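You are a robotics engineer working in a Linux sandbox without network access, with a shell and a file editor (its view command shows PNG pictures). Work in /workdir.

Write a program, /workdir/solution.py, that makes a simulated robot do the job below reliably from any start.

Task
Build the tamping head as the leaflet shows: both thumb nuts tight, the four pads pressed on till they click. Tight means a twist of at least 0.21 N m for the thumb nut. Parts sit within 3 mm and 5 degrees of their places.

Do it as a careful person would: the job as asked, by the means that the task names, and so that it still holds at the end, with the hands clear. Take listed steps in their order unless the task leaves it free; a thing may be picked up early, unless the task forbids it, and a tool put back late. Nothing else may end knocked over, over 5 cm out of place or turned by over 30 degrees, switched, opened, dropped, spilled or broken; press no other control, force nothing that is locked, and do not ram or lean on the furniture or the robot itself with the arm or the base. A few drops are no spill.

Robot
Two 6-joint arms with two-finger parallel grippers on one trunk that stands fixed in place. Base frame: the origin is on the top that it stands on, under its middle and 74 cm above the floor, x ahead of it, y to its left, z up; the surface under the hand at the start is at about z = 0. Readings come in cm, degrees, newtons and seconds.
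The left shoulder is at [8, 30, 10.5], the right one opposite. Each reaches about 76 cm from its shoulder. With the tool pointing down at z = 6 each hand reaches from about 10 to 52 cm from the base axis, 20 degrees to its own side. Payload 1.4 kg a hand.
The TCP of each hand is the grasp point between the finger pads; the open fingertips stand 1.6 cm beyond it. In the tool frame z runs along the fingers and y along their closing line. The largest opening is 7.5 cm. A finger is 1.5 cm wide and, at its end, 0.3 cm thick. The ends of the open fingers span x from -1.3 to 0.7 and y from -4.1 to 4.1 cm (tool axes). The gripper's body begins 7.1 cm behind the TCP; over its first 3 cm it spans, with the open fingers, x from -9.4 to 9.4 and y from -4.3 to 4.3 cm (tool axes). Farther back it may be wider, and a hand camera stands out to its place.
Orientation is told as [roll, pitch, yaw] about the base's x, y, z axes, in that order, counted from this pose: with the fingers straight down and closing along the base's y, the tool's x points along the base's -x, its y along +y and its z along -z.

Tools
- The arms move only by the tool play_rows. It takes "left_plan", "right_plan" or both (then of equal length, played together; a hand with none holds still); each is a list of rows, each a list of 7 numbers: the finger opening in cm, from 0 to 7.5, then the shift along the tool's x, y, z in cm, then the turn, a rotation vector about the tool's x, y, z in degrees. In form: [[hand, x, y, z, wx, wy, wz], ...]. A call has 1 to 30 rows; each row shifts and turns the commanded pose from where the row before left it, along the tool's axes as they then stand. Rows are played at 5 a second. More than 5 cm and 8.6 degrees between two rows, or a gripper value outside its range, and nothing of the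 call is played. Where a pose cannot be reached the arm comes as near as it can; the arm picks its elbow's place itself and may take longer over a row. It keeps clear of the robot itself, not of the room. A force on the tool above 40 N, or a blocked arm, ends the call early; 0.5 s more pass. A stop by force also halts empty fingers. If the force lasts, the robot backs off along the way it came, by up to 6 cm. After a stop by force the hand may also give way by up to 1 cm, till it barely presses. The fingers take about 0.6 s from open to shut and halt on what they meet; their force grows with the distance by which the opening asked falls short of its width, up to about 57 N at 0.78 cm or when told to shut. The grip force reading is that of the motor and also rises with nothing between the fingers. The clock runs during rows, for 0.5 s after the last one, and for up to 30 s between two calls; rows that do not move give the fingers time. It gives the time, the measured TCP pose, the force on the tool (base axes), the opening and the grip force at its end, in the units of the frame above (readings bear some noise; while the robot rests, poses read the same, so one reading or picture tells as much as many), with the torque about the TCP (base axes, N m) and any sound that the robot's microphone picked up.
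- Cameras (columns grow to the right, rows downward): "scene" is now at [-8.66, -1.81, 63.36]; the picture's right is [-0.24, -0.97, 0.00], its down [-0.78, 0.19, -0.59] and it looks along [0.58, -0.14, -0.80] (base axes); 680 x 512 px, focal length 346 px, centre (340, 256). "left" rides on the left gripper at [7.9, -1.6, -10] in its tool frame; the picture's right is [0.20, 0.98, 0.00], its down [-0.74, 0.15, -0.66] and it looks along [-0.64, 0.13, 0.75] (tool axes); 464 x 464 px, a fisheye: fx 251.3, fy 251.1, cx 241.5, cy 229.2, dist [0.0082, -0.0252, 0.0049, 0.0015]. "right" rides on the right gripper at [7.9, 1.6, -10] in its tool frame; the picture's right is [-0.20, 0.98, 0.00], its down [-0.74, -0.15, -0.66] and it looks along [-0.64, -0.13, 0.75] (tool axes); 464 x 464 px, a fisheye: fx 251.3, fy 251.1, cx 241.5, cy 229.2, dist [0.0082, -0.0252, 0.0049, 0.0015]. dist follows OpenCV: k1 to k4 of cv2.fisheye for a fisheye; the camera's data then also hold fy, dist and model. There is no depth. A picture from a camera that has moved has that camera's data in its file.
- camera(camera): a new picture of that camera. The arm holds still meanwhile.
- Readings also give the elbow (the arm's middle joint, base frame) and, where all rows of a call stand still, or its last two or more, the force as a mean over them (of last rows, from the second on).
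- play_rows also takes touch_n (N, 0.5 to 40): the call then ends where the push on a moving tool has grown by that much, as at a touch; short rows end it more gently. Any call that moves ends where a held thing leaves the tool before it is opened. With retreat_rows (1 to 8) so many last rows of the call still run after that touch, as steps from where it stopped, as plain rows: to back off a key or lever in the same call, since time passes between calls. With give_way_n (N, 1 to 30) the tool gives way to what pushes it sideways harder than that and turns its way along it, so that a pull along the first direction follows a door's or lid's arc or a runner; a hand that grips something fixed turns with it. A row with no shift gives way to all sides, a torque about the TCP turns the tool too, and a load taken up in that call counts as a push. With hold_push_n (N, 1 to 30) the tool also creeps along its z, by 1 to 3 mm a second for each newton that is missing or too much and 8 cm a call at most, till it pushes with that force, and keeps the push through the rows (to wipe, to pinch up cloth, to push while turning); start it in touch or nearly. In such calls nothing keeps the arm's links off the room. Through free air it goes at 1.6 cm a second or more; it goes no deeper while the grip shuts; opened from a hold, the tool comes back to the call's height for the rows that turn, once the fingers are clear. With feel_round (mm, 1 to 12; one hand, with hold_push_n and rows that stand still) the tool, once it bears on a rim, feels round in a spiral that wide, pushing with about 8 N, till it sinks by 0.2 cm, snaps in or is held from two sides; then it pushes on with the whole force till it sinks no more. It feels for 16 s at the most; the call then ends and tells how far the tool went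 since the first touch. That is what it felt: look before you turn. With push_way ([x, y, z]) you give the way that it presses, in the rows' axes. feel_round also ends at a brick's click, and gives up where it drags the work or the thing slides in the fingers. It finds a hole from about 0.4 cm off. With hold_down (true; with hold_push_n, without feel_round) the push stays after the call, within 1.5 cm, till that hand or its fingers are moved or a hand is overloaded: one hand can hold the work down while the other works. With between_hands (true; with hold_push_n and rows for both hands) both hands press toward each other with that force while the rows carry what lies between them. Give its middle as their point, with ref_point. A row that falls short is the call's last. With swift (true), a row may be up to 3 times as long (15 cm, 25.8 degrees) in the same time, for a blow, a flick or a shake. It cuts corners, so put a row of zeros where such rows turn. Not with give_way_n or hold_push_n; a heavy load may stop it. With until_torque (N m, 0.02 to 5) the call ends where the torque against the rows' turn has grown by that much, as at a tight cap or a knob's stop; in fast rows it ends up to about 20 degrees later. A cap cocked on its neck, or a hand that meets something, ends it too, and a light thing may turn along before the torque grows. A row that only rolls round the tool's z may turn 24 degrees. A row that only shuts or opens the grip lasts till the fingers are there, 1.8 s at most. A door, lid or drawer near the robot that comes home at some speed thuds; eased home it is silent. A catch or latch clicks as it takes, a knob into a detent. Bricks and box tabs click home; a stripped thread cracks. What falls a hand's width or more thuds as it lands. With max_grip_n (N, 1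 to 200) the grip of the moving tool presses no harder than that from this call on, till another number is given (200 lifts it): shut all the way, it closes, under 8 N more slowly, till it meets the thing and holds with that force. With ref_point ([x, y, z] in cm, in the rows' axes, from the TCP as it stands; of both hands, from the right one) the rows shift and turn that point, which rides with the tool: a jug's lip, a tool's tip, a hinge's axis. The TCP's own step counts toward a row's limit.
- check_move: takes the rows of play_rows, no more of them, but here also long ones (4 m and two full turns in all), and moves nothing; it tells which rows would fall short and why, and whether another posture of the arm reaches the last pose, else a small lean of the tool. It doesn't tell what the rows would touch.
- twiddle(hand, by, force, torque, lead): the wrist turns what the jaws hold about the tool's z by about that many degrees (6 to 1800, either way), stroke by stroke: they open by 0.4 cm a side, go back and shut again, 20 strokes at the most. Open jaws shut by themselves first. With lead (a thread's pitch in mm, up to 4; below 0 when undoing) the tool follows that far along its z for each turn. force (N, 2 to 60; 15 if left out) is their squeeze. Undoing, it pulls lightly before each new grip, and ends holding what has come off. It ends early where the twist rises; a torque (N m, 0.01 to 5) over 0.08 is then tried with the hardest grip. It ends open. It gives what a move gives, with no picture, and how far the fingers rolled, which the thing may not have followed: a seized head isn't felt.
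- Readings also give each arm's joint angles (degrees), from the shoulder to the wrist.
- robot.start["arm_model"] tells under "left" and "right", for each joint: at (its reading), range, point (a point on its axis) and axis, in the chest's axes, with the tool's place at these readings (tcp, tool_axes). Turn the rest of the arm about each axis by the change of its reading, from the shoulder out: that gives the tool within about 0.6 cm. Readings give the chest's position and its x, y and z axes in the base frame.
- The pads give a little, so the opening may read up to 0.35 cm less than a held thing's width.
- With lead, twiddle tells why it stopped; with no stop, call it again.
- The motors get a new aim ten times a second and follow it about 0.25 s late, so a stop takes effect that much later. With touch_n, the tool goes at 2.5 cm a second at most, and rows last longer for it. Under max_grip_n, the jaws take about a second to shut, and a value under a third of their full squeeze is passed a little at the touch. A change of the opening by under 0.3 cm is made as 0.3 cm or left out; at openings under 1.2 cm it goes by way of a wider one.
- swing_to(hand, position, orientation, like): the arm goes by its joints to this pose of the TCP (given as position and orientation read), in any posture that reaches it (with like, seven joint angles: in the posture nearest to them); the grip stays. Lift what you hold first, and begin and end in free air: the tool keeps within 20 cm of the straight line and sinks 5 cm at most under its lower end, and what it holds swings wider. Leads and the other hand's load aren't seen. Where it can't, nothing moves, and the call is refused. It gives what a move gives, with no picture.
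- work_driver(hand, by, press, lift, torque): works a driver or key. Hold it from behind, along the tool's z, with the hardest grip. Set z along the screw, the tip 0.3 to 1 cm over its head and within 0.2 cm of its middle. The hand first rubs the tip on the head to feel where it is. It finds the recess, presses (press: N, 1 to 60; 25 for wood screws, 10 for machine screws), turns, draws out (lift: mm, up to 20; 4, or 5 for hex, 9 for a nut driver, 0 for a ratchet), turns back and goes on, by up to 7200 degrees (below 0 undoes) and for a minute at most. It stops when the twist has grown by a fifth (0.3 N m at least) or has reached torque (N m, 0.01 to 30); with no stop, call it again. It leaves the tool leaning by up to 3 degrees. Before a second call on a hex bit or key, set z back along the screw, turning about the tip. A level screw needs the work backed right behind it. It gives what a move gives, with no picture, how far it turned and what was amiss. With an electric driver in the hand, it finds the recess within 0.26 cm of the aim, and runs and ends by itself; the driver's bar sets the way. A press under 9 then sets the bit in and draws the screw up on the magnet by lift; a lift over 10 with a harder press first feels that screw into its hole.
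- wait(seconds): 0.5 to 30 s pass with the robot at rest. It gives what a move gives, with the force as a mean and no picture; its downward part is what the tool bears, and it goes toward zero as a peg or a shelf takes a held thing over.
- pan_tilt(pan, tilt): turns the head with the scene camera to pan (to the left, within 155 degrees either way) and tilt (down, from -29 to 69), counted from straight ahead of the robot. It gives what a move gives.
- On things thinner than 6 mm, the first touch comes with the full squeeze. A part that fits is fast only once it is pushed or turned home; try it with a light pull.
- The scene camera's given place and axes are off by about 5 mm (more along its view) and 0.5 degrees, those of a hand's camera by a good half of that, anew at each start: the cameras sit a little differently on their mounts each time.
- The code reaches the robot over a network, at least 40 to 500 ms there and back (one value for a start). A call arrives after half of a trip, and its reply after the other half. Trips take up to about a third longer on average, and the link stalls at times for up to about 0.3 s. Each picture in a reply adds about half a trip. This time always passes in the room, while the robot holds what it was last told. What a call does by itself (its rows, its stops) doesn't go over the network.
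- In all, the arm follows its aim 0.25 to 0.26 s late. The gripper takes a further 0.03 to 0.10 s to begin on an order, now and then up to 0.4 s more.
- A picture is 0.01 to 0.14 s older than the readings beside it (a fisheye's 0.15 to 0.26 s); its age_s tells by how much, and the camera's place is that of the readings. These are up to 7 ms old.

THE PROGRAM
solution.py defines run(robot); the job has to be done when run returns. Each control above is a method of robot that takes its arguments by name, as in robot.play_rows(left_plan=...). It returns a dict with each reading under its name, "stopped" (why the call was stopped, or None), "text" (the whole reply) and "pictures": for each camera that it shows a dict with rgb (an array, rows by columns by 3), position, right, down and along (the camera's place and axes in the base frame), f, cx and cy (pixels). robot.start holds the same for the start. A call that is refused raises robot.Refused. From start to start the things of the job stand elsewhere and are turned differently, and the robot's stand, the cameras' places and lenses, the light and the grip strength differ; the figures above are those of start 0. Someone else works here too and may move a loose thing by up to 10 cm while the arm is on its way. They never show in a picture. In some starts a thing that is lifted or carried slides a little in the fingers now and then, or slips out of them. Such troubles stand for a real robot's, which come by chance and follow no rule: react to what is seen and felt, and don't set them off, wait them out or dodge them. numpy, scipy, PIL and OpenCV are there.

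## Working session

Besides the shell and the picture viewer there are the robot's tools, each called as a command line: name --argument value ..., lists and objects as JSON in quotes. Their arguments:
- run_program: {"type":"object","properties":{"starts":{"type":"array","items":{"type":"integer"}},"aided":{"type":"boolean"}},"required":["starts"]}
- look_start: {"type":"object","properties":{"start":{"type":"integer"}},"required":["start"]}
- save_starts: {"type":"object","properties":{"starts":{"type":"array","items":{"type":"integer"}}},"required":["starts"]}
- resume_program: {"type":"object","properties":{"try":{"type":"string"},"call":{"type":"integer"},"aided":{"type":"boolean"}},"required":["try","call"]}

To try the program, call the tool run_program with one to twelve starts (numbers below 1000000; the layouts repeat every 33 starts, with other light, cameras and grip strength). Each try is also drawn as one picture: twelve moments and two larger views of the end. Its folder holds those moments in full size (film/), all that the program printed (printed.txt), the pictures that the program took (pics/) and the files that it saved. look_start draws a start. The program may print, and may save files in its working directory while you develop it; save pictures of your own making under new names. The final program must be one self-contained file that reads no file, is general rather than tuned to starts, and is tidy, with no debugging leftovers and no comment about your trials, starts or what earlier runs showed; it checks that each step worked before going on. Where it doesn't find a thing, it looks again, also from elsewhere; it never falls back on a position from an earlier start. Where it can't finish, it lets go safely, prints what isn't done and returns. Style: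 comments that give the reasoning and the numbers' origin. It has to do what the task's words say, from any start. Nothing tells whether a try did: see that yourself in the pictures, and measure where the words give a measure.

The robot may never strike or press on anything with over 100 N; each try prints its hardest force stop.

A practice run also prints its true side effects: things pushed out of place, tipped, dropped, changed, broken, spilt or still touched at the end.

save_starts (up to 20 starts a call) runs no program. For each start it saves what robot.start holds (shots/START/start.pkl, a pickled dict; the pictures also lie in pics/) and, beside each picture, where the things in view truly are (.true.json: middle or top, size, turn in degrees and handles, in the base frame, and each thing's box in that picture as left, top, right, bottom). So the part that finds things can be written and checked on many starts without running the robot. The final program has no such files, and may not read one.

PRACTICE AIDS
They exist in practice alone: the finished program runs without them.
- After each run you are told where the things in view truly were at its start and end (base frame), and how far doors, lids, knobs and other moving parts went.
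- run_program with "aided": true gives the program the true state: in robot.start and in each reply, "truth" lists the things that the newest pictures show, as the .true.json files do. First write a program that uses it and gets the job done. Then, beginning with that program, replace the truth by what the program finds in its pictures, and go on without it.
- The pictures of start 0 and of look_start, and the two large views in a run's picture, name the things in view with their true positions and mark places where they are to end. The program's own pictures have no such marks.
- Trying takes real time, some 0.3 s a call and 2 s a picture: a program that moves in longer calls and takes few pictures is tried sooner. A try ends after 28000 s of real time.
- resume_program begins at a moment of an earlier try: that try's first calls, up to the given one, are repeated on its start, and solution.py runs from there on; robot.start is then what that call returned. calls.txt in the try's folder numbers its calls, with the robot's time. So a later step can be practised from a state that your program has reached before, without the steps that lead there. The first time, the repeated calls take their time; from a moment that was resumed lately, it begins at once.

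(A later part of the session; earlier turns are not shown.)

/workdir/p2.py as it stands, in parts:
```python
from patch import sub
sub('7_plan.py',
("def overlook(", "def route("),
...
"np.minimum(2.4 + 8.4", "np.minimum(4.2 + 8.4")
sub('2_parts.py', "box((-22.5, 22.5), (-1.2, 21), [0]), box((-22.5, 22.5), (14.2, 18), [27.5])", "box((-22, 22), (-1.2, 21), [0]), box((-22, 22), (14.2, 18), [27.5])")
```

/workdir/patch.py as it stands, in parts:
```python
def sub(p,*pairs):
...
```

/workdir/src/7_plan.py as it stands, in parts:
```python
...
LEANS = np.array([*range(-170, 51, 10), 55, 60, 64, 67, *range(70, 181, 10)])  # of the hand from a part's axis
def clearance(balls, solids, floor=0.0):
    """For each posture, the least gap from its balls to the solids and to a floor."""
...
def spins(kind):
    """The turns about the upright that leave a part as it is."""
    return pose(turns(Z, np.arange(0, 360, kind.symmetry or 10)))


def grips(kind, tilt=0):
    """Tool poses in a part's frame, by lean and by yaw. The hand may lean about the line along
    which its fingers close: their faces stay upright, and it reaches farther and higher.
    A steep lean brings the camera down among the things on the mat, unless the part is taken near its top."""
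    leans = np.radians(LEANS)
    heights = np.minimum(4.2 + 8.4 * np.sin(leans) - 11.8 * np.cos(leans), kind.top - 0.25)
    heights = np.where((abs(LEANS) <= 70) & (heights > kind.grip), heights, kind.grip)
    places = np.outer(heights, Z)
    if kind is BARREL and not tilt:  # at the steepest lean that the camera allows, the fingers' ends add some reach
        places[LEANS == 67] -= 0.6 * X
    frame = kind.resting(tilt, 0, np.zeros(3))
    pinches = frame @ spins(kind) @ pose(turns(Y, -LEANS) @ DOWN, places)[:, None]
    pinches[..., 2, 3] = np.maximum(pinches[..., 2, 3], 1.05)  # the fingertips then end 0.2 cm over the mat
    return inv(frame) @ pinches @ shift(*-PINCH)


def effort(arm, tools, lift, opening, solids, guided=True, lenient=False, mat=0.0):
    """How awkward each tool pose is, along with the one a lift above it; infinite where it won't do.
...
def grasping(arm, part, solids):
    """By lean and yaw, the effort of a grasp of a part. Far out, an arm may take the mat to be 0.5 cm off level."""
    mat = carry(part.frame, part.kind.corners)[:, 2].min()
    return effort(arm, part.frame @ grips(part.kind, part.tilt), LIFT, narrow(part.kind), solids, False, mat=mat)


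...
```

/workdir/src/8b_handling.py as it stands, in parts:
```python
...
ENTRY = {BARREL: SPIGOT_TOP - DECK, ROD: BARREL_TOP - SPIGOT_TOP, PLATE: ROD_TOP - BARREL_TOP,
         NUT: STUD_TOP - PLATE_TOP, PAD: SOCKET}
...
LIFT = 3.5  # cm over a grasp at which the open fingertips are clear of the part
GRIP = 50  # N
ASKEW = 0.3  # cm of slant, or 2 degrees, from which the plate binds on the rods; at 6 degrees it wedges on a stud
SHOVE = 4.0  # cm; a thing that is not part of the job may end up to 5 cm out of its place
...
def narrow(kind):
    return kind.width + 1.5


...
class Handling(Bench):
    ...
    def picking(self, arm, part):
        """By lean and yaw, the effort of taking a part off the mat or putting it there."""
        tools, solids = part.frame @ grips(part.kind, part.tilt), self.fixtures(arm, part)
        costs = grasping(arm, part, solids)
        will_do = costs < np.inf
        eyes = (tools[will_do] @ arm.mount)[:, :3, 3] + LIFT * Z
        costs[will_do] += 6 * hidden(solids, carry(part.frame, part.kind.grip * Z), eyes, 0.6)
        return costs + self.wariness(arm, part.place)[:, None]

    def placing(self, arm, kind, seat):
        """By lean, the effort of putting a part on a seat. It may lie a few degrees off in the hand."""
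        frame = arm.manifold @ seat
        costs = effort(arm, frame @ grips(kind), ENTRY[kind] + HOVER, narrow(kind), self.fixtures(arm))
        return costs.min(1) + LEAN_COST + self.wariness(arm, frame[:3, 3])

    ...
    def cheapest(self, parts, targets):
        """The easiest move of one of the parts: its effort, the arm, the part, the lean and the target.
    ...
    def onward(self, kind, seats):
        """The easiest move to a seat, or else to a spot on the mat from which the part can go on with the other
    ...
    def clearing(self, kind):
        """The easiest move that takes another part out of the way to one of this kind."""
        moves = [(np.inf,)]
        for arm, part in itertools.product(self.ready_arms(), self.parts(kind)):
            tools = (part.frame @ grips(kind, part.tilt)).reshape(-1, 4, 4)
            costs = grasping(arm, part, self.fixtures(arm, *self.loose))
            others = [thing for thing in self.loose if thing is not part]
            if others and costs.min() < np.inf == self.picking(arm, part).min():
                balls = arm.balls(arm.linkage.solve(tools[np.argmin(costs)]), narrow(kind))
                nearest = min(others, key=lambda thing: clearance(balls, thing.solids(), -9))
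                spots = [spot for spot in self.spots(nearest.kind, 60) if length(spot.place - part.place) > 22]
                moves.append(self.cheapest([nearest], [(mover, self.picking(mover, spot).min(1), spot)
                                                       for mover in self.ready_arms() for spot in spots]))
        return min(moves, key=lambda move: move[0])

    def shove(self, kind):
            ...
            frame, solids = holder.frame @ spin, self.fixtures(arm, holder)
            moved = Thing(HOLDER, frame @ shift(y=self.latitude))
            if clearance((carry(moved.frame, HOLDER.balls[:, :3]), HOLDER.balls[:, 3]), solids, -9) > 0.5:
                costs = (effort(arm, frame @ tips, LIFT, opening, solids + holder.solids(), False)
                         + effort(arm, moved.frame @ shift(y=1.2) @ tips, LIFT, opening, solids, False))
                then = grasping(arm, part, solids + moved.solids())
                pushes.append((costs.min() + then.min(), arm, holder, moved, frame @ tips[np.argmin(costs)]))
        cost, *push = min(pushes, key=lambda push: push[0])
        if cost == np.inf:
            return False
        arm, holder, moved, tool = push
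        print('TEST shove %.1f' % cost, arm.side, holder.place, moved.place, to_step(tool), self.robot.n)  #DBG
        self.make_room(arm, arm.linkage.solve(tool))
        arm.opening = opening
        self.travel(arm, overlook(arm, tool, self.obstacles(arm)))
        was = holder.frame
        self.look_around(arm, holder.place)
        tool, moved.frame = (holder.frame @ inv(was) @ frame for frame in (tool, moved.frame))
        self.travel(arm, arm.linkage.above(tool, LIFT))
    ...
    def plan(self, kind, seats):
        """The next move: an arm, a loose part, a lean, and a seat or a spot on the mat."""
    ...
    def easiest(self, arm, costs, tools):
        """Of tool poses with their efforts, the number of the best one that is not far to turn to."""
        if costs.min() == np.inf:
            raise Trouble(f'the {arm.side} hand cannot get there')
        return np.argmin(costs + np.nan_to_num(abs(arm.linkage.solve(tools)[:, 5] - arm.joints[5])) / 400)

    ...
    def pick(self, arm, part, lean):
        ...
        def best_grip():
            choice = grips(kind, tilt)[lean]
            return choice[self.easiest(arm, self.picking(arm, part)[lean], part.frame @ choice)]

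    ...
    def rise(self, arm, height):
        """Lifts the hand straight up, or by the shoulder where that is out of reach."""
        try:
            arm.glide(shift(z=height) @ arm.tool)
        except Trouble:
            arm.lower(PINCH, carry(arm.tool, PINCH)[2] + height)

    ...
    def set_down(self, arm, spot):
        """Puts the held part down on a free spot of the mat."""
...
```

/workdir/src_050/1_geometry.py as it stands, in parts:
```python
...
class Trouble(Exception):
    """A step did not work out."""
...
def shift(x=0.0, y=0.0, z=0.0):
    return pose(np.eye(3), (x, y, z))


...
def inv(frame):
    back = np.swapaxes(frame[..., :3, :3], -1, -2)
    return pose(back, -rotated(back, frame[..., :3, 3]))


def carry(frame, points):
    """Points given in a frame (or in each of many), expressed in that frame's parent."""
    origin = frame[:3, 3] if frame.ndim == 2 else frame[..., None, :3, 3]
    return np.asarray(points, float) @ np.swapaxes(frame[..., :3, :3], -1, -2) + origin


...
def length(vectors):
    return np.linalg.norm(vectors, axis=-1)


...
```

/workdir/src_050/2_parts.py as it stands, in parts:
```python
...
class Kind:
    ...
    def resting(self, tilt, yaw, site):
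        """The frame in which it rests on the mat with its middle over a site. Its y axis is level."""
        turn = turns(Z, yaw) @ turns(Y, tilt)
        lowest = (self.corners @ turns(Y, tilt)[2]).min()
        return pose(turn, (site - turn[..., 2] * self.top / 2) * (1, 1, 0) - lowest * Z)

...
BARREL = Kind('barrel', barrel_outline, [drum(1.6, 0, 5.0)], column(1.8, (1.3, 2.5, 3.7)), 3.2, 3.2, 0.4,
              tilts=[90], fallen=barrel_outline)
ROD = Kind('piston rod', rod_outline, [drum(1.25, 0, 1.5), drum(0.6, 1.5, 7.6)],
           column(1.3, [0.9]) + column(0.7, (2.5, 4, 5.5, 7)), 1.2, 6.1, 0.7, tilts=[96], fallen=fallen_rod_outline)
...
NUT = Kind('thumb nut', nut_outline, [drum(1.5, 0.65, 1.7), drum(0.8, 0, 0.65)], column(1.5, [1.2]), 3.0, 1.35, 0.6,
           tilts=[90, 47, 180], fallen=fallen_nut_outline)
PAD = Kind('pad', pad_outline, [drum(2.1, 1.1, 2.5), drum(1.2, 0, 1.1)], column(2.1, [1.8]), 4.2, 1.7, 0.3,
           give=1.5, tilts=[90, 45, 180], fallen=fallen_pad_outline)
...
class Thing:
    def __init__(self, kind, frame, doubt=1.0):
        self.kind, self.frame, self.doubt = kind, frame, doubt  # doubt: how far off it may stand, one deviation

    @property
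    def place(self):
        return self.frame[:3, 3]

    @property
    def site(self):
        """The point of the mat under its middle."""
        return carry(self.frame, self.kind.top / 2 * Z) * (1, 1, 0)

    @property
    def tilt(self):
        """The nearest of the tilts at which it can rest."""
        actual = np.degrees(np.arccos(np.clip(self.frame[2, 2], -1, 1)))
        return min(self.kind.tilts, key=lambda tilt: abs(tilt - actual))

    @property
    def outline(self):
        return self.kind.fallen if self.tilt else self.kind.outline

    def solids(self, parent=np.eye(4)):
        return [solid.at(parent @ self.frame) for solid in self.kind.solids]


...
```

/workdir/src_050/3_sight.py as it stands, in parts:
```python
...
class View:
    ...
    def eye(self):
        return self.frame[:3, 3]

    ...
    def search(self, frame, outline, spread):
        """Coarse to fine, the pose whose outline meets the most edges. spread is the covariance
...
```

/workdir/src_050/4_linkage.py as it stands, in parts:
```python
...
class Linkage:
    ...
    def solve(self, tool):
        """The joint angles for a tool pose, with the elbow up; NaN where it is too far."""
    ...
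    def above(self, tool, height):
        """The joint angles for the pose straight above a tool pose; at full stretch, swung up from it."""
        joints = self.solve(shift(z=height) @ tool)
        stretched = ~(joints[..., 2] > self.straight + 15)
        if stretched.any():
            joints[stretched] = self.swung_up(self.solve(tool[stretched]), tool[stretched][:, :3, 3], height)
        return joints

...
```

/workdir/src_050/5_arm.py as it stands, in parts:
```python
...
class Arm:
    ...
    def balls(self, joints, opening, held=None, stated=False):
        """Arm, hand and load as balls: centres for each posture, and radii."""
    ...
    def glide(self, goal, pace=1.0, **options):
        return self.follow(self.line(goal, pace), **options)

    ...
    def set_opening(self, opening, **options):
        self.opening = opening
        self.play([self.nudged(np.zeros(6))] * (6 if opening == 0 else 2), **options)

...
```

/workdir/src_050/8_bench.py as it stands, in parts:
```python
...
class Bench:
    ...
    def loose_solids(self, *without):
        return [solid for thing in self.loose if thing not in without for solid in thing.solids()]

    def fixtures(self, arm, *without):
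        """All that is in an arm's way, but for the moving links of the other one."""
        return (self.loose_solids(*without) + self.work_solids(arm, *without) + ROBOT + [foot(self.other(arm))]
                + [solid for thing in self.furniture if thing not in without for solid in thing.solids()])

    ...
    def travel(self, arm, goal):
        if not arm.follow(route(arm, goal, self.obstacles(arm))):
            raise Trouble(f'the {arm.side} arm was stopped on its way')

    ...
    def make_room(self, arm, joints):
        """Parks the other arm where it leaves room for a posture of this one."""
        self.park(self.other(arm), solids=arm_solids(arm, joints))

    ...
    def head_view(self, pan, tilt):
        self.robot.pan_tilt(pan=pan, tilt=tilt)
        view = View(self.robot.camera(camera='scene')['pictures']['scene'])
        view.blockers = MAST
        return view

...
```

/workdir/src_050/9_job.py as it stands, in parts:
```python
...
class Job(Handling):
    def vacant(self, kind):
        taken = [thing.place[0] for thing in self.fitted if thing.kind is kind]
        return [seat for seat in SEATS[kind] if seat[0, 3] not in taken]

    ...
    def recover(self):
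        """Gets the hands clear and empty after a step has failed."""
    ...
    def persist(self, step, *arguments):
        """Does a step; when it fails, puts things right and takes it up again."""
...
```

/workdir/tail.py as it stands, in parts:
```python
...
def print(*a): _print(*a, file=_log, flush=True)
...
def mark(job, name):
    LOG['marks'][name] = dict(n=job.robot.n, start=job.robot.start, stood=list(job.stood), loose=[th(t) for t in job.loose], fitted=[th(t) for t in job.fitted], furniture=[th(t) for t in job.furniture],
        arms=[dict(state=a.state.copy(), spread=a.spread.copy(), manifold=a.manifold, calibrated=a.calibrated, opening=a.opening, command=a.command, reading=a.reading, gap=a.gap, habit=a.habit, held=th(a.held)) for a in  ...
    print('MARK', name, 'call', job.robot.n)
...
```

View /workdir/v/q.png

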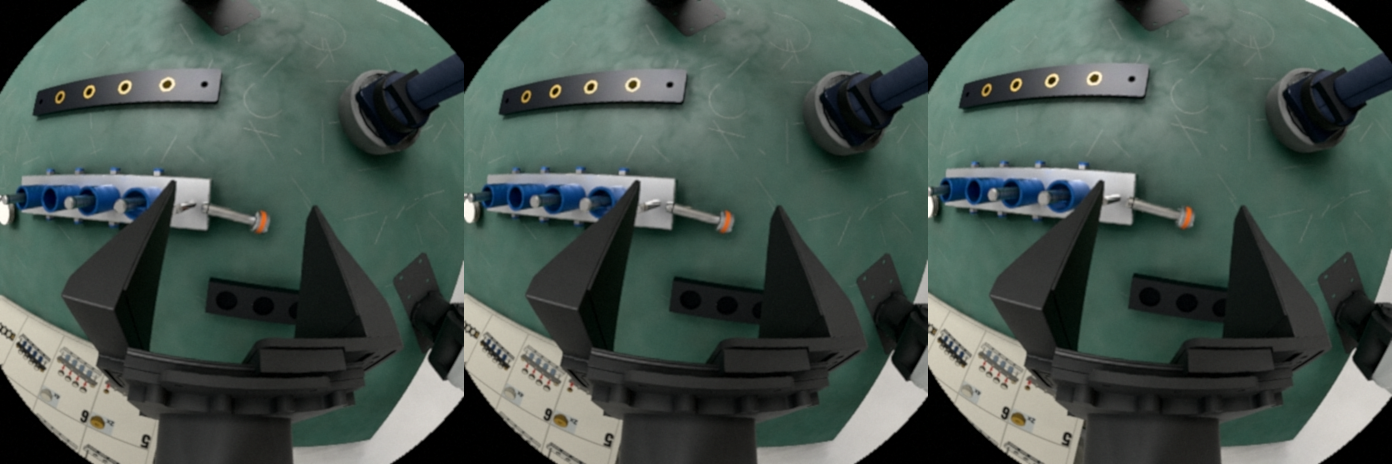

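```bash
cd /workdir && grep -n "grips(" src/*.py && python - <<'EOF'
from patch import sub
sub('2_parts.py',
"""  # doubt: how far off it may stand, one deviation
""", """  # doubt: how far off it may stand, one deviation
        self.fallen_grip = kind.grip
""",
"""    @property
    def outline(self):
""", """    @property
    def grip(self):
        return self.fallen_grip if self.tilt else self.kind.grip

    @property
    def outline(self):
""")
sub('7_plan.py',
"def grips(kind, tilt=0):", "def grips(part):",
"    leans = np.radians(LEANS)\n", "    kind, tilt, leans = part.kind, part.tilt, np.radians(LEANS)\n",
"(heights > kind.grip), heights, kind.grip)", "(heights > part.grip), heights, part.grip)",
"part.frame @ grips(part.kind, part.tilt), LIFT", "part.frame @ grips(part), LIFT")
sub('8b_handling.py',
"part.frame @ grips(part.kind, part.tilt), self", "part.frame @ grips(part), self",
"carry(part.frame, part.kind.grip * Z)", "carry(part.frame, part.grip * Z)",
"frame @ grips(kind), ENTRY", "frame @ grips(Thing(kind, frame)), ENTRY",
"grips(kind, part.tilt))", "grips(part))",
"grips(kind, tilt)[lean]", "grips(part)[lean]",
"""        if cost == np.inf:
            cost, *move = self.clearing(kind)
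""", """        if cost == np.inf and kind is ROD:  # one may have fallen with its tip against or onto something
            for part in self.parts(kind):
                part.fallen_grip = NECK
            cost, *move = self.onward(kind, seats)
        if cost == np.inf:
            cost, *move = self.clearing(kind)
""",
"GRIP = 50  # N\n", "NECK = 3.2  # cm from a rod's foot, where the fingers just clear its piston\nGRIP = 50  # N\n")
EOF
cat > e14.py <<'EOF'
def ready_move(job, kind, part):
    """moves the part on till its next move would be to a seat; near-base parts are carried off once"""
    parts = job.parts; site = [part.site]
    def step():
        for _ in range(5):
            job.parts = parts
            if job.mislaid: job.search(kind)
            job.parts = lambda k: sorted(parts(k), key=lambda p: length(p.site - site[0]) - 30 * (p.tilt > 0))[:1] if k is kind and sys._getframe(1).f_code.co_name in ('onward', 'plan', 'clearing', 'shove') else parts(k)
            arm, p, lean, target = job.plan(kind, job.vacant(kind))
            if not isinstance(target, Thing) and length(p.site) > 21: return
            job.pick(arm, p, lean)
            if not isinstance(target, Thing):
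                spots = [s for s in job.spots(kind, 80) if length(s.site) > 26]
                target = min(spots, key=lambda s: job.picking(arm, s)[lean].min())
            job.attempt = arm, lean, target.place; site[0] = target.site; job.set_down(arm, target)
        raise Trouble('too many moves')
    try: job.persist(step); print('RESULT ok', kind.name)
    except Trouble as t: print('RESULT FAIL', kind.name, t)
    job.parts = parts
def prop(job, rng):
    opts = []
    for arm in job.arms:
        for x, y, yaw in [(s * 15.5, rng.uniform(-1.5, 1.5), 90 + 90 * s) for s in (1, -1)] + [(x, s * 2.8, -90 * s) for s in (1, -1) for x in (-12, -6, 0, 6, 12)]:
            for dy in (-20, 0, 20):
                f = ROD.resting(72, yaw + dy, np.zeros(3)); f[:2, 3] += (x, y) - carry(f, 6.6 * Z)[:2]; f = arm.manifold @ shift(z=0.4) @ f
                if clearance((carry(f, ROD.balls[:, :3]), ROD.balls[:, 3]), job.loose_solids() + [s for t in job.furniture for s in t.solids()], -9) < 2.5: continue
                t = Thing(ROD, f); t.fallen_grip = 4.0; ROD.grip = 4.0
                c = effort(arm, f @ grips(Thing(ROD, np.eye(4))), LIFT, narrow(ROD), job.fixtures(arm), False).min(1)
                opts.append((arm, c + rng.uniform(0, 3), t))
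    c, arm, part, lean, spot = job.cheapest(job.parts(ROD), opts); print('TEST prop %.1f' % c, arm.side, spot.site, LEANS[lean])
    try: job.pick(arm, part, lean)
    finally: ROD.grip = 6.1
    tools = spot.frame @ spins(ROD) @ inv(arm.held.frame)
    tool = tools[job.easiest(arm, effort(arm, tools, LIFT, narrow(ROD), job.fixtures(arm), False, True), tools)]
    job.make_room(arm, arm.linkage.solve(tool)); job.travel(arm, arm.linkage.above(tool, LIFT)); arm.glide(tool, .5)
    arm.set_opening(3.0); job.rise(arm, 3.5); job.recover()
    return spot
import sys
def main(robot):
    job = Job(robot); job.persist(job.get_ready); rng = np.random.default_rng(int(abs(robot.start['left_position'][0]) * 1000))
    for kind in (BARREL, ROD, NUT, PAD):
        for part in sorted([p for p in job.parts(kind) if p.site[0] < 13 and abs(p.site[1]) > 8 and length(p.site) < 21], key=lambda p: -p.site[0]):
            print('TEST near', kind.name, part.site, robot.n); ready_move(job, kind, part)
    spot = job.persist(prop, job, rng); ready_move(job, ROD, spot)
    job.persist(job.withdraw); job.head_view(0, 50); mark(job, 'end')
EOF
./build.sh e14.py
```

```text
src/7_plan.py:70:def grips(kind, tilt=0):
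src/7_plan.py:112:    return effort(arm, part.frame @ grips(part.kind, part.tilt), LIFT, narrow(part.kind), solids, False, mat=mat)
src/8b_handling.py:56:        tools, solids = part.frame @ grips(part.kind, part.tilt), self.fixtures(arm, part)
src/8b_handling.py:66:        costs = effort(arm, frame @ grips(kind), ENTRY[kind] + HOVER, narrow(kind), self.fixtures(arm))
src/8b_handling.py:122:            tools = (part.frame @ grips(kind, part.tilt)).reshape(-1, 4, 4)
src/8b_handling.py:216:            choice = grips(kind, tilt)[lean]
```

run_program --starts '[221,320,353,305,223,220]' --aided true

```text
start 221: the program ran to its end; ended at 923 s after 299 calls; force stops 0; side effects: none; picture: runs/052_start221/film.png
truly, at the start (base frame, cm): air manifold middle [31.1, 6.6, 5.0], turned -136.0 degrees; cylinder barrel middle [46.8, 32.8, 2.5], turned 16.0 degrees; piston rod middle [47.2, 0.8, 3.8], turned 99.0 degrees; cylinder barrel middle [64.3, 38.1, 2.5], turned 179.0 degrees; piston rod middle [45.5, 8.2, 3.8], turned 40.0 degrees; cylinder barrel middle [56.9, 32.6, 2.5], turned 114.0 degrees; piston rod middle [65.3, 19.4, 3.8], turned -89.0 degrees; cylinder barrel middle [24.8, 28.0, 2.5], turned -168.0 degrees; piston rod middle [42.7, -2.6, 3.8], turned -25.0 degrees; guide plate middle [24.9, 14.6, 0.6], turned 43.0 degrees; tamping pad middle [-0.6, -17.5, 1.3], turned -170.0 degrees; tamping pad middle [9.1, 12.9, 1.3], turned 141.0 degrees; tamping pad middle [26.6, -10.7, 1.3], turned -37.0 degrees; tamping pad middle [32.6, -5.4, 1.3], turned 7.0 degrees; thumb nut middle [12.5, -8.1, 0.9], turned 115.0 degrees; thumb nut middle [19.4, -13.6, 0.9], turned 163.0 degrees
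truly, at the end (base frame, cm): air manifold middle [31.1, 6.6, 5.0], turned -136.0 degrees; cylinder barrel middle [46.8, 32.8, 2.5], turned 16.0 degrees; piston rod middle [47.2, 0.8, 3.8], turned 99.0 degrees; cylinder barrel middle [64.3, 38.1, 2.5], turned 179.0 degrees; piston rod middle [40.2, 3.5, 3.8], turned 107.0 degrees; cylinder barrel middle [56.9, 32.6, 2.5], turned 114.0 degrees; piston rod middle [65.3, 19.4, 3.8], turned -89.0 degrees; cylinder barrel middle [24.8, 28.0, 2.5], turned -168.0 degrees; piston rod middle [42.7, -2.6, 3.8], turned -25.0 degrees; guide plate middle [24.9, 14.6, 0.6], turned 43.0 degrees; tamping pad middle [25.9, -20.0, 1.3], turned -170.0 degrees; tamping pad middle [20.3, 36.2, 1.3], turned -78.0 degrees; tamping pad middle [26.6, -10.7, 1.3], turned -37.0 degrees; tamping pad middle [32.6, -5.4, 1.3], turned 7.0 degrees; thumb nut middle [12.5, -8.1, 0.9], turned 115.0 degrees; thumb nut middle [19.4, -13.6, 0.9], turned 163.0 degrees
ok last ['trouble243', 'end'] troubles 8 real 1013

start 320: the program ran to its end; ended at 981 s after 295 calls; force stops 0; side effects: none; picture: runs/052_start320/film.png
truly, at the start (base frame, cm): air manifold middle [31.1, 6.6, 5.0], turned -136.0 degrees; cylinder barrel middle [46.8, 32.8, 2.5], turned 16.0 degrees; piston rod middle [47.2, 0.8, 3.8], turned 99.0 degrees; cylinder barrel middle [64.3, 38.1, 2.5], turned 179.0 degrees; piston rod middle [45.5, 8.2, 3.8], turned 40.0 degrees; cylinder barrel middle [56.9, 32.6, 2.5], turned 114.0 degrees; piston rod middle [65.3, 19.4, 3.8], turned -89.0 degrees; cylinder barrel middle [24.8, 28.0, 2.5], turned -168.0 degrees; piston rod middle [42.7, -2.6, 3.8], turned -25.0 degrees; guide plate middle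 [24.9, 14.6, 0.6], turned 43.0 degrees; tamping pad middle [-0.6, -17.5, 1.3], turned -170.0 degrees; tamping pad middle [9.1, 12.9, 1.3], turned 141.0 degrees; tamping pad middle [26.6, -10.7, 1.3], turned -37.0 degrees; tamping pad middle [32.6, -5.4, 1.3], turned 7.0 degrees; thumb nut middle [12.5, -8.1, 0.9], turned 115.0 degrees; thumb nut middle [19.4, -13.6, 0.9], turned 163.0 degrees
truly, at the end (base frame, cm): air manifold middle [31.1, 6.6, 5.0], turned -136.0 degrees; cylinder barrel middle [46.8, 32.8, 2.5], turned 16.0 degrees; piston rod middle [47.2, 0.8, 3.8], turned 99.0 degrees; cylinder barrel middle [64.3, 38.1, 2.5], turned 179.0 degrees; piston rod middle [45.5, 8.2, 3.8], turned 40.0 degrees; cylinder barrel middle [56.9, 32.6, 2.5], turned 114.0 degrees; piston rod middle [65.3, 19.4, 3.8], turned -89.0 degrees; cylinder barrel middle [24.8, 28.0, 2.5], turned -168.0 degrees; piston rod middle [39.2, 7.0, 2.2], turned 59.0 degrees; guide plate middle [24.9, 14.6, 0.6], turned 43.0 degrees; tamping pad middle [26.3, -19.9, 1.3], turned -159.0 degrees; tamping pad middle [16.2, 37.8, 1.3], turned -130.0 degrees; tamping pad middle [26.6, -10.7, 1.3], turned -37.0 degrees; tamping pad middle [32.6, -5.4, 1.3], turned 7.0 degrees; thumb nut middle [12.5, -8.1, 0.9], turned 115.0 degrees; thumb nut middle [19.4, -13.6, 0.9], turned 163.0 degrees
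ok last ['trouble292', 'end'] troubles 13 real 1068

start 353: the program ran to its end; ended at 1124 s after 357 calls; force stops 0; side effects: none; picture: runs/052_start353/film.png
truly, at the start (base frame, cm): air manifold middle [31.1, 6.6, 5.0], turned -136.0 degrees; cylinder barrel middle [46.8, 32.8, 2.5], turned 16.0 degrees; piston rod middle [47.2, 0.8, 3.8], turned 99.0 degrees; cylinder barrel middle [64.3, 38.1, 2.5], turned 179.0 degrees; piston rod middle [45.5, 8.2, 3.8], turned 40.0 degrees; cylinder barrel middle [56.9, 32.6, 2.5], turned 114.0 degrees; piston rod middle [65.3, 19.4, 3.8], turned -89.0 degrees; cylinder barrel middle [24.8, 28.0, 2.5], turned -168.0 degrees; piston rod middle [42.7, -2.6, 3.8], turned -25.0 degrees; guide plate middle [24.9, 14.6, 0.6], turned 43.0 degrees; tamping pad middle [-0.6, -17.5, 1.3], turned -170.0 degrees; tamping pad middle [9.1, 12.9, 1.3], turned 141.0 degrees; tamping pad middle [26.6, -10.7, 1.3], turned -37.0 degrees; tamping pad middle [32.6, -5.4, 1.3], turned 7.0 degrees; thumb nut middle [12.5, -8.1, 0.9], turned 115.0 degrees; thumb nut middle [19.4, -13.6, 0.9], turned 163.0 degrees
truly, at the end (base frame, cm): air manifold middle [31.1, 6.6, 5.0], turned -136.0 degrees; cylinder barrel middle [46.8, 32.8, 2.5], turned 16.0 degrees; piston rod middle [47.2, 0.8, 3.8], turned 99.0 degrees; cylinder barrel middle [64.3, 38.1, 2.5], turned 179.0 degrees; piston rod middle [38.4, 1.6, 3.8], turned 131.0 degrees; cylinder barrel middle [56.9, 32.6, 2.5], turned 114.0 degrees; piston rod middle [65.3, 19.4, 3.8], turned -89.0 degrees; cylinder barrel middle [24.8, 28.0, 2.5], turned -168.0 degrees; piston rod middle [42.7, -2.6, 3.8], turned -25.0 degrees; guide plate middle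 [24.9, 14.6, 0.6], turned 43.0 degrees; tamping pad middle [26.2, -20.0, 1.3], turned -170.0 degrees; tamping pad middle [20.1, 20.0, 1.3], turned -177.0 degrees; tamping pad middle [26.6, -10.7, 1.3], turned -37.0 degrees; tamping pad middle [32.6, -5.4, 1.3], turned 7.0 degrees; thumb nut middle [22.1, 40.8, 0.9], turned 15.0 degrees; thumb nut middle [19.4, -13.6, 0.9], turned 163.0 degrees
ok last ['trouble321', 'end'] troubles 8 real 1156

start 305: the program ran to its end; ended at 569 s after 176 calls; force stops 0; side effects: none; picture: runs/052_start305/film.png
truly, at the start (base frame, cm): air manifold middle [38.2, 14.6, 5.0], turned -134.0 degrees; cylinder barrel middle [37.0, -2.0, 2.5], turned -105.0 degrees; piston rod middle [52.2, 35.5, 3.8], turned -55.0 degrees; piston rod middle [47.1, 11.6, 3.8], turned 86.0 degrees; cylinder barrel middle [43.5, 31.8, 2.5], turned 165.0 degrees; piston rod middle [56.8, 39.2, 3.8], turned 167.0 degrees; cylinder barrel middle [36.1, 43.2, 2.5], turned 65.0 degrees; piston rod middle [53.1, 12.7, 3.8], turned 137.0 degrees; guide plate middle [26.7, 19.5, 0.6], turned -148.0 degrees; tamping pad middle [19.7, -14.4, 1.3], turned 58.0 degrees; tamping pad middle [21.3, 0.0, 1.3], turned 37.0 degrees; tamping pad middle [7.0, -15.3, 1.3], turned -41.0 degrees; tamping pad middle [26.1, -21.0, 1.3], turned 178.0 degrees; thumb nut middle [25.4, -9.3, 0.9], turned 102.0 degrees; thumb nut middle [16.0, -7.7, 0.9], turned -137.0 degrees; piston seals carton middle [26.9, -46.7, 4.0], turned -139.0 degrees
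truly, at the end (base frame, cm): air manifold middle [38.2, 14.6, 5.0], turned -134.0 degrees; cylinder barrel middle [37.0, -2.0, 2.5], turned -105.0 degrees; piston rod middle [52.2, 35.5, 3.8], turned -55.0 degrees; cylinder barrel middle [57.3, 46.6, 2.5], turned -20.0 degrees; piston rod middle [47.1, 11.6, 3.8], turned 86.0 degrees; cylinder barrel middle [43.5, 31.8, 2.5], turned 165.0 degrees; piston rod middle [56.8, 39.2, 3.8], turned 167.0 degrees; cylinder barrel middle [36.1, 43.2, 2.5], turned 65.0 degrees; piston rod middle [32.3, -16.2, 3.8], turned -3.0 degrees; guide plate middle [26.7, 19.5, 0.6], turned -148.0 degrees; tamping pad middle [19.7, -14.4, 1.3], turned 58.0 degrees; tamping pad middle [21.3, 0.0, 1.3], turned 37.0 degrees; tamping pad middle [17.4, -24.0, 1.3], turned -91.0 degrees; tamping pad middle [26.1, -21.0, 1.3], turned 178.0 degrees; thumb nut middle [25.4, -9.3, 0.9], turned 102.0 degrees; thumb nut middle [16.0, -7.7, 0.9], turned -137.0 degrees
ok last ['trouble119', 'end'] troubles 1 real 604

start 223: the program ran to its end; ended at 593 s after 179 calls; force stops 0; side effects: none; picture: runs/052_start223/film.png
truly, at the start (base frame, cm): air manifold middle [29.8, 3.9, 5.0], turned -137.0 degrees; cylinder barrel middle [43.3, 26.1, 2.5], turned -157.0 degrees; piston rod middle [51.5, 13.8, 3.8], turned 102.0 degrees; cylinder barrel middle [59.9, 11.2, 2.5], turned 2.0 degrees; piston rod middle [43.0, 35.1, 3.8], turned 77.0 degrees; cylinder barrel middle [45.6, 42.9, 2.5], turned 152.0 degrees; piston rod middle [56.3, 44.0, 3.8], turned 119.0 degrees; cylinder barrel middle [64.2, 42.4, 2.5], turned -113.0 degrees; piston rod middle [51.5, 36.3, 3.8], turned 140.0 degrees; guide plate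 middle [21.9, 17.7, 0.6], turned -135.0 degrees; tamping pad middle [10.9, 18.5, 1.3], turned 155.0 degrees; tamping pad middle [15.8, -15.3, 1.3], turned -155.0 degrees; tamping pad middle [14.7, 0.7, 1.3], turned 109.0 degrees; tamping pad middle [-0.5, 10.5, 1.3], turned -167.0 degrees; thumb nut middle [38.1, 0.5, 0.9], turned -125.0 degrees; thumb nut middle [3.1, -9.9, 0.9], turned 34.0 degrees
truly, at the end (base frame, cm): 
ok last ['trouble151', 'end'] troubles 2 real 613

start 220: the program ran to its end; ended at 838 s after 253 calls; force stops 0; side effects: none; picture: runs/052_start220/film.png
truly, at the start (base frame, cm): air manifold middle [35.0, -12.9, 5.0], turned 139.0 degrees; cylinder barrel middle [39.4, -4.3, 2.5], turned -129.0 degrees; piston rod middle [10.8, 16.0, 3.8], turned -73.0 degrees; cylinder barrel middle [9.5, -9.0, 2.5], turned -5.0 degrees; piston rod middle [5.5, -14.7, 3.8], turned -42.0 degrees; cylinder barrel middle [15.9, 25.9, 2.5], turned -178.0 degrees; piston rod middle [18.8, 3.8, 3.8], turned 46.0 degrees; cylinder barrel middle [42.3, 1.6, 2.5], turned -147.0 degrees; piston rod middle [46.0, -13.0, 3.8], turned 176.0 degrees; guide plate middle [25.5, -24.1, 0.6], turned -42.0 degrees; tamping pad middle [75.3, -38.1, 1.3], turned 176.0 degrees; tamping pad middle [53.3, -24.7, 1.3], turned 146.0 degrees; tamping pad middle [61.5, -28.8, 1.3], turned -15.0 degrees; tamping pad middle [67.3, -34.4, 1.3], turned 7.0 degrees; thumb nut middle [61.3, -51.8, 0.9], turned -136.0 degrees; piston holder middle [24.0, 12.7, 0.8], turned -45.0 degrees
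truly, at the end (base frame, cm): air manifold middle [35.0, -12.9, 5.0], turned 139.0 degrees; cylinder barrel middle [39.4, -4.3, 2.5], turned -129.0 degrees; piston rod middle [34.1, 1.7, 3.8], turned -123.0 degrees; cylinder barrel middle [25.8, -33.6, 2.5], turned -46.0 degrees; piston rod middle [27.3, -13.7, 2.2], turned -147.0 degrees; cylinder barrel middle [15.9, 25.9, 2.5], turned -178.0 degrees; piston rod middle [18.8, 3.8, 3.8], turned 46.0 degrees; cylinder barrel middle [42.3, 1.6, 2.5], turned -147.0 degrees; piston rod middle [46.0, -13.0, 3.8], turned 176.0 degrees; guide plate middle [25.5, -24.1, 0.6], turned -42.0 degrees; tamping pad middle [75.3, -38.1, 1.3], turned 176.0 degrees; tamping pad middle [53.3, -24.7, 1.3], turned 146.0 degrees; tamping pad middle [61.5, -28.8, 1.3], turned -15.0 degrees; tamping pad middle [67.3, -34.4, 1.3], turned 7.0 degrees; thumb nut middle [52.4, -41.4, 0.9], turned -139.0 degrees; thumb nut middle [61.3, -51.8, 0.9], turned -136.0 degrees
ok last ['trouble224', 'end'] troubles 4 real 904
```

```bash
cd /workdir && cp final_050.py solution.py; for s in 221 320 353 305 223 220; do echo == $s; grep -E "^TEST|^plan|^TROUBLE|^RESULT|rests|picked" runs/052_start$s/log.txt | sed -E 's/ [~^]+$//' | cut -c1-100 | head -34; done
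```

```text
== 221
TEST near pad [ 9.5 12.5  0. ] 49
plan pad 1.2 left [ 9.5 12.5] 0 10 -3.0
TROUBLE a pad rests otherwise than it seemed to 60
A step has failed, as a pad rests otherwise than it seemed to.
plan pad 7.0 left [ 0.22 14.68] 0 -40 (array([20., 36.]), 0)
  picked [ 0.05  0.08  0.17 -0.39  0.05  0.06] 3.4 70
plan pad 0.1 left [20.1  35.96] 0 10 -3.0
RESULT ok pad
TEST near pad [  0.   -18.33   0.  ] 85
plan pad 9.8 left [  0.   -18.33] 0 20 -3.0
  picked [-0.07  0.15 -0.25 -0.12  0.02 -0.13] 3.46 100
plan pad 0.3 left [ 25.95 -20.11] 0 20 -3.0
RESULT ok pad
TEST prop 1.9 left [34.94  2.7   0.  ] -40
  picked [ 0.09 -0.07 -0.13  0.01  0.14  0.  ] 1.11 130
plan piston rod 12.7 left [34.6   2.78] 96 -80 (array([12., 12.]), 96)
TROUBLE a piston rod is not between the fingers 177
plan piston rod 13.1 right [35.34  3.28] 96 110 (array([ 20., -28.]), 96)
TROUBLE a piston rod is not between the fingers 188
plan piston rod 14.2 right [35.32  3.7 ] 96 120 (array([ 20., -24.]), 96)
TROUBLE a piston rod is not between the fingers 198
plan piston rod 17.1 right [35.28  3.77] 96 130 (array([ 20., -24.]), 96)
TROUBLE a piston rod is not between the fingers 206
plan piston rod 18.5 right [35.4   4.03] 96 -80 (array([18., 24.]), 96)
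TROUBLE a piston rod is not between the fingers 217
plan piston rod 15.0 left [34.84  2.84] 96 -70 (array([12., 12.]), 96)
TROUBLE a piston rod is not between the fingers 230
plan piston rod 17.9 right [35.04  3.21] 96 100 (array([ 20., -24.]), 96)
TROUBLE a piston rod is not between the fingers 243
plan piston rod 19.2 left [35.23  3.49] 96 -80 (array([12., 12.]), 96)
  picked [ 0.08  0.15  0.06 -0.02  0.31 -0.06] 1.11 256
plan piston rod 5.6 left [12.12 12.07] 96 67 (array([40.,  4.]), 0)
  picked [ 0.06 -0.02  0.18 -0.43 -0.18  0.43] 1.08 281
plan piston rod 0.3 left [40.51  3.59] 0 20 -9.0
== 320
TEST near pad [ 8.75 12.83  0.  ] 47
plan pad 1.8 left [ 8.75 12.83] 0 10 -3.0
TROUBLE a pad rests otherwise than it seemed to 58
A step has failed, as a pad rests otherwise than it seemed to.
plan pad 4.2 left [ 0.34 13.14] 0 -20 9.0
  picked [-0.11 -0.11 -0.08  0.05  0.25 -0.08] 3.41 68
plan pad 1.2 left [15.96 37.89] 0 10 -3.0
RESULT ok pad
TEST near pad [ -0.83 -17.5    0.  ] 83
plan pad 11.3 left [ -0.83 -17.5 ] 0 20 -3.0
  picked [ 0.02  0.01  0.06 -0.43 -0.08 -0.07] 3.38 99
plan pad 0.3 left [ 26.04 -19.84] 0 20 -3.0
RESULT ok pad
TEST prop 3.0 left [39.05  6.86  0.  ] -30
  picked [ 0.03 -0.17  0.22  0.39  0.59  0.09] 1.1 127
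plan piston rod 14.7 left [39.67  7.17] 96 -80 (array([12., 12.]), 96)
TROUBLE a piston rod is not between the fingers 174
plan piston rod 13.2 left [39.43  6.63] 96 -70 (array([12., 12.]), 96)
TROUBLE a piston rod is not between the fingers 184
plan piston rod 16.1 right [39.52  6.94] 96 120 (array([ 20., -24.]), 96)
TROUBLE a piston rod is not between the fingers 198
plan piston rod 15.7 right [39.84  7.97] 96 100 (array([ 20., -28.]), 96)
TROUBLE a piston rod is not between the fingers 208
plan piston rod 17.2 left [39.98  7.87] 96 -90 (array([12., 12.]), 96)
TROUBLE the fingers did not close on a piston rod 225
plan piston rod 17.6 right [39.49  7.08] 96 -80 (array([ 36., -14.]), 96)
TROUBLE the fingers did not close on a piston rod 244
plan piston rod 11.4 left [40.12  6.78] 96 -60 (array([30., 30.]), 0)
TROUBLE a piston rod is not between the fingers 262
plan piston rod 16.3 left [40.04  7.13] 96 -60 (array([30., 30.]), 0)
TROUBLE a piston rod is not between the fingers 270
plan piston rod 18.2 right [39.69  6.96] 96 90 (array([ 20., -28.]), 96)
TROUBLE the right hand cannot get there 274
plan piston rod 19.3 right [39.96  7.76] 96 -90 (array([ 36., -14.]), 96)
== 353
TEST near thumb nut [12.67 -8.5   0.  ] 49
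plan thumb nut 0.5 right [12.67 -8.5 ] 0 10 -13.8
  picked [-0.04  0.   -0.03  0.49  0.1  -0.58] 2.85 61
TROUBLE a thumb nut has slipped out of the hand 64
plan thumb nut 1.3 left [14.17 -9.83] 0 10 -13.8
  rests thumb nut 0 -> 90 0.80 79
  rests thumb nut 0 -> 90 0.82 79
TROUBLE a thumb nut rests otherwise than it seemed to 79
A step has failed, as a thumb nut rests otherwise than it seemed to.
plan thumb nut 8.5 right [13.77 -9.26] 90 -40 (array([ 18., -20.]), 0)
  rests thumb nut 90 -> 90 0.75 84
  rests thumb nut 90 -> 90 0.76 84
TROUBLE the right hand cannot get there 84
plan thumb nut 13.0 right [14.18 -9.12] 90 -100 (array([ 26., -20.]), 90)
  rests thumb nut 90 -> 90 0.76 87
  rests thumb nut 90 -> 90 0.84 87
  rests thumb nut 90 -> 90 0.85 87
TROUBLE the right hand cannot get there 87
plan thumb nut 12.6 left [13.89 -8.74] 90 90 (array([18., 34.]), 90)
  picked [ 0.01  0.1   0.18 -0.22  0.36  0.  ] 2.77 101
plan thumb nut 5.5 left [17.96 33.98] 90 50 (array([ 24., -22.]), 0)
  picked [-0.09  0.04  0.02 -0.55  0.83 -0.61] 2.81 125
TROUBLE the left arm was stopped on its way 129
plan thumb nut 0.3 right [ 19.83 -14.  ] 0 10 -13.8
RESULT ok thumb nut
TEST near pad [ 9.33 12.5   0.  ] 141
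plan pad 1.6 left [ 9.33 12.5 ] 0 10 -3.0
  picked [ 0.08 -0.06  0.13 -0.3   0.89 -0.43] 3.34 156
plan pad 0.1 left [19.98 20.02] 0 10 -3.0
RESULT ok pad
TEST near pad [ -0.17 -18.     0.  ] 170
plan pad 8.9 left [ -0.17 -18.  ] 0 20 -3.0
  picked [-0.12  0.   -0.12  0.09 -0.33 -0.17] 3.38 184
plan pad 0.3 left [ 26.14 -20.12] 0 20 -3.0
== 305
TEST near pad [  6.83 -15.     0.  ] 49
plan pad 3.7 right [  6.83 -15.  ] 0 -20 -9.0
  picked [-0.12 -0.05 -0.04 -0.15  0.55 -0.07] 3.33 60
plan pad 2.1 left [ 17.68 -24.07] 0 30 9.0
RESULT ok pad
TEST prop 3.2 right [38.76  7.12  0.  ] 55
  picked [-0.04  0.07 -0.05  0.08  0.16  0.02] 1.08 91
plan piston rod 12.0 left [38.28  6.45] 96 -100 (array([22., 30.]), 96)
TROUBLE a piston rod is not between the fingers 119
plan piston rod 12.2 left [38.62  7.05] 96 -90 (array([22., 30.]), 96)
  rests piston rod 96 -> 96 0.76 127
  picked [-0.13  0.01  0.22  0.22 -0.44 -0.26] 1.12 131
plan piston rod 5.5 left [21.87 30.  ] 96 70 (array([ 32., -16.]), 0)
  picked [ 0.04  0.11  0.2  -0.26 -0.08  0.48] 1.08 157
plan piston rod 0.4 left [ 32.19 -16.52] 0 20 9.0
RESULT ok piston rod
== 223
TEST near thumb nut [  3. -10.   0.] 48
plan thumb nut 3.1 right [  3. -10.] 0 -10 -13.8
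  picked [-0.26  0.07  0.06  0.37 -0.1   0.98] 2.83 57
TROUBLE the right arm was stopped on its way 64
plan thumb nut 0.3 right [ 30.52 -13.99] 0 10 -13.8
RESULT ok thumb nut
TEST near pad [-0.42 10.17  0.  ] 70
plan pad 8.0 left [-0.42 10.17] 0 -20 3.0
  picked [-0.06 -0.01 -0.11 -0.08 -0.36  0.25] 3.39 80
plan pad 1.2 left [15.89 37.88] 0 10 3.0
RESULT ok pad
TEST prop 1.7 left [29.12 -4.07  0.  ] -40
  picked [-0.13 -0.02  0.01  0.04 -0.73 -0.17] 1.09 104
plan piston rod 8.0 left [29.92 -4.42] 96 -60 (array([28., 36.]), 0)
  rests thumb nut 0 -> 180 0.92 145
TROUBLE a piston rod is not where it was 151
plan piston rod 0.6 left [51.83 13.25] 0 20 -9.0
RESULT ok piston rod
== 220
TEST near barrel [ 9.5  -8.75  0.  ] 62
plan barrel 0.7 right [ 9.5  -8.75] 0 0 -3.0
  picked [ 0.03  0.11  0.01 -0.27 -0.04 -0.07] 3.08 71
plan barrel 0.0 right [ 25.8  -33.98] 0 10 -3.0
RESULT ok barrel
TEST near piston rod [11.25 16.5   0.  ] 85
plan piston rod 2.5 right [11.25 16.5 ] 0 20 -9.0
  picked [ 0.08 -0.07 -0.1   0.33 -0.18  0.04] 1.09 95
plan piston rod 0.0 right [33.99  2.07] 0 10 9.0
RESULT ok piston rod
TEST near piston rod [  5.55 -14.8    0.  ] 109
plan piston rod 2.1 right [  5.55 -14.8 ] 0 30 -9.0
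  picked [-0.01  0.1   0.06 -0.29  0.14  0.05] 1.09 121
plan piston rod 0.0 right [ 36.14 -23.88] 0 10 9.0
RESULT ok piston rod
TEST prop 2.8 right [ 27.61 -13.55   0.  ] 55
  picked [-0.03 -0.07  0.02  0.59  0.06 -0.11] 1.09 146
plan piston rod 9.2 left [ 27.13 -13.78] 96 -60 (array([24., 24.]), 0)
TROUBLE a piston rod is not where it was 171
plan piston rod 11.0 right [ 27.24 -13.88] 96 110 (array([ 18., -36.]), 96)
TROUBLE a piston rod is not between the fingers 208
plan piston rod 12.2 right [ 27.51 -13.81] 96 120 (array([ 20., -32.]), 96)
TROUBLE a piston rod is not between the fingers 216
plan piston rod 13.5 right [ 27.58 -13.88] 96 130 (array([ 20., -32.]), 96)
TROUBLE a piston rod is not where it was 224
plan piston rod 0.3 right [34.9  2.3] 0 10 9.0
RESULT ok piston rod
```

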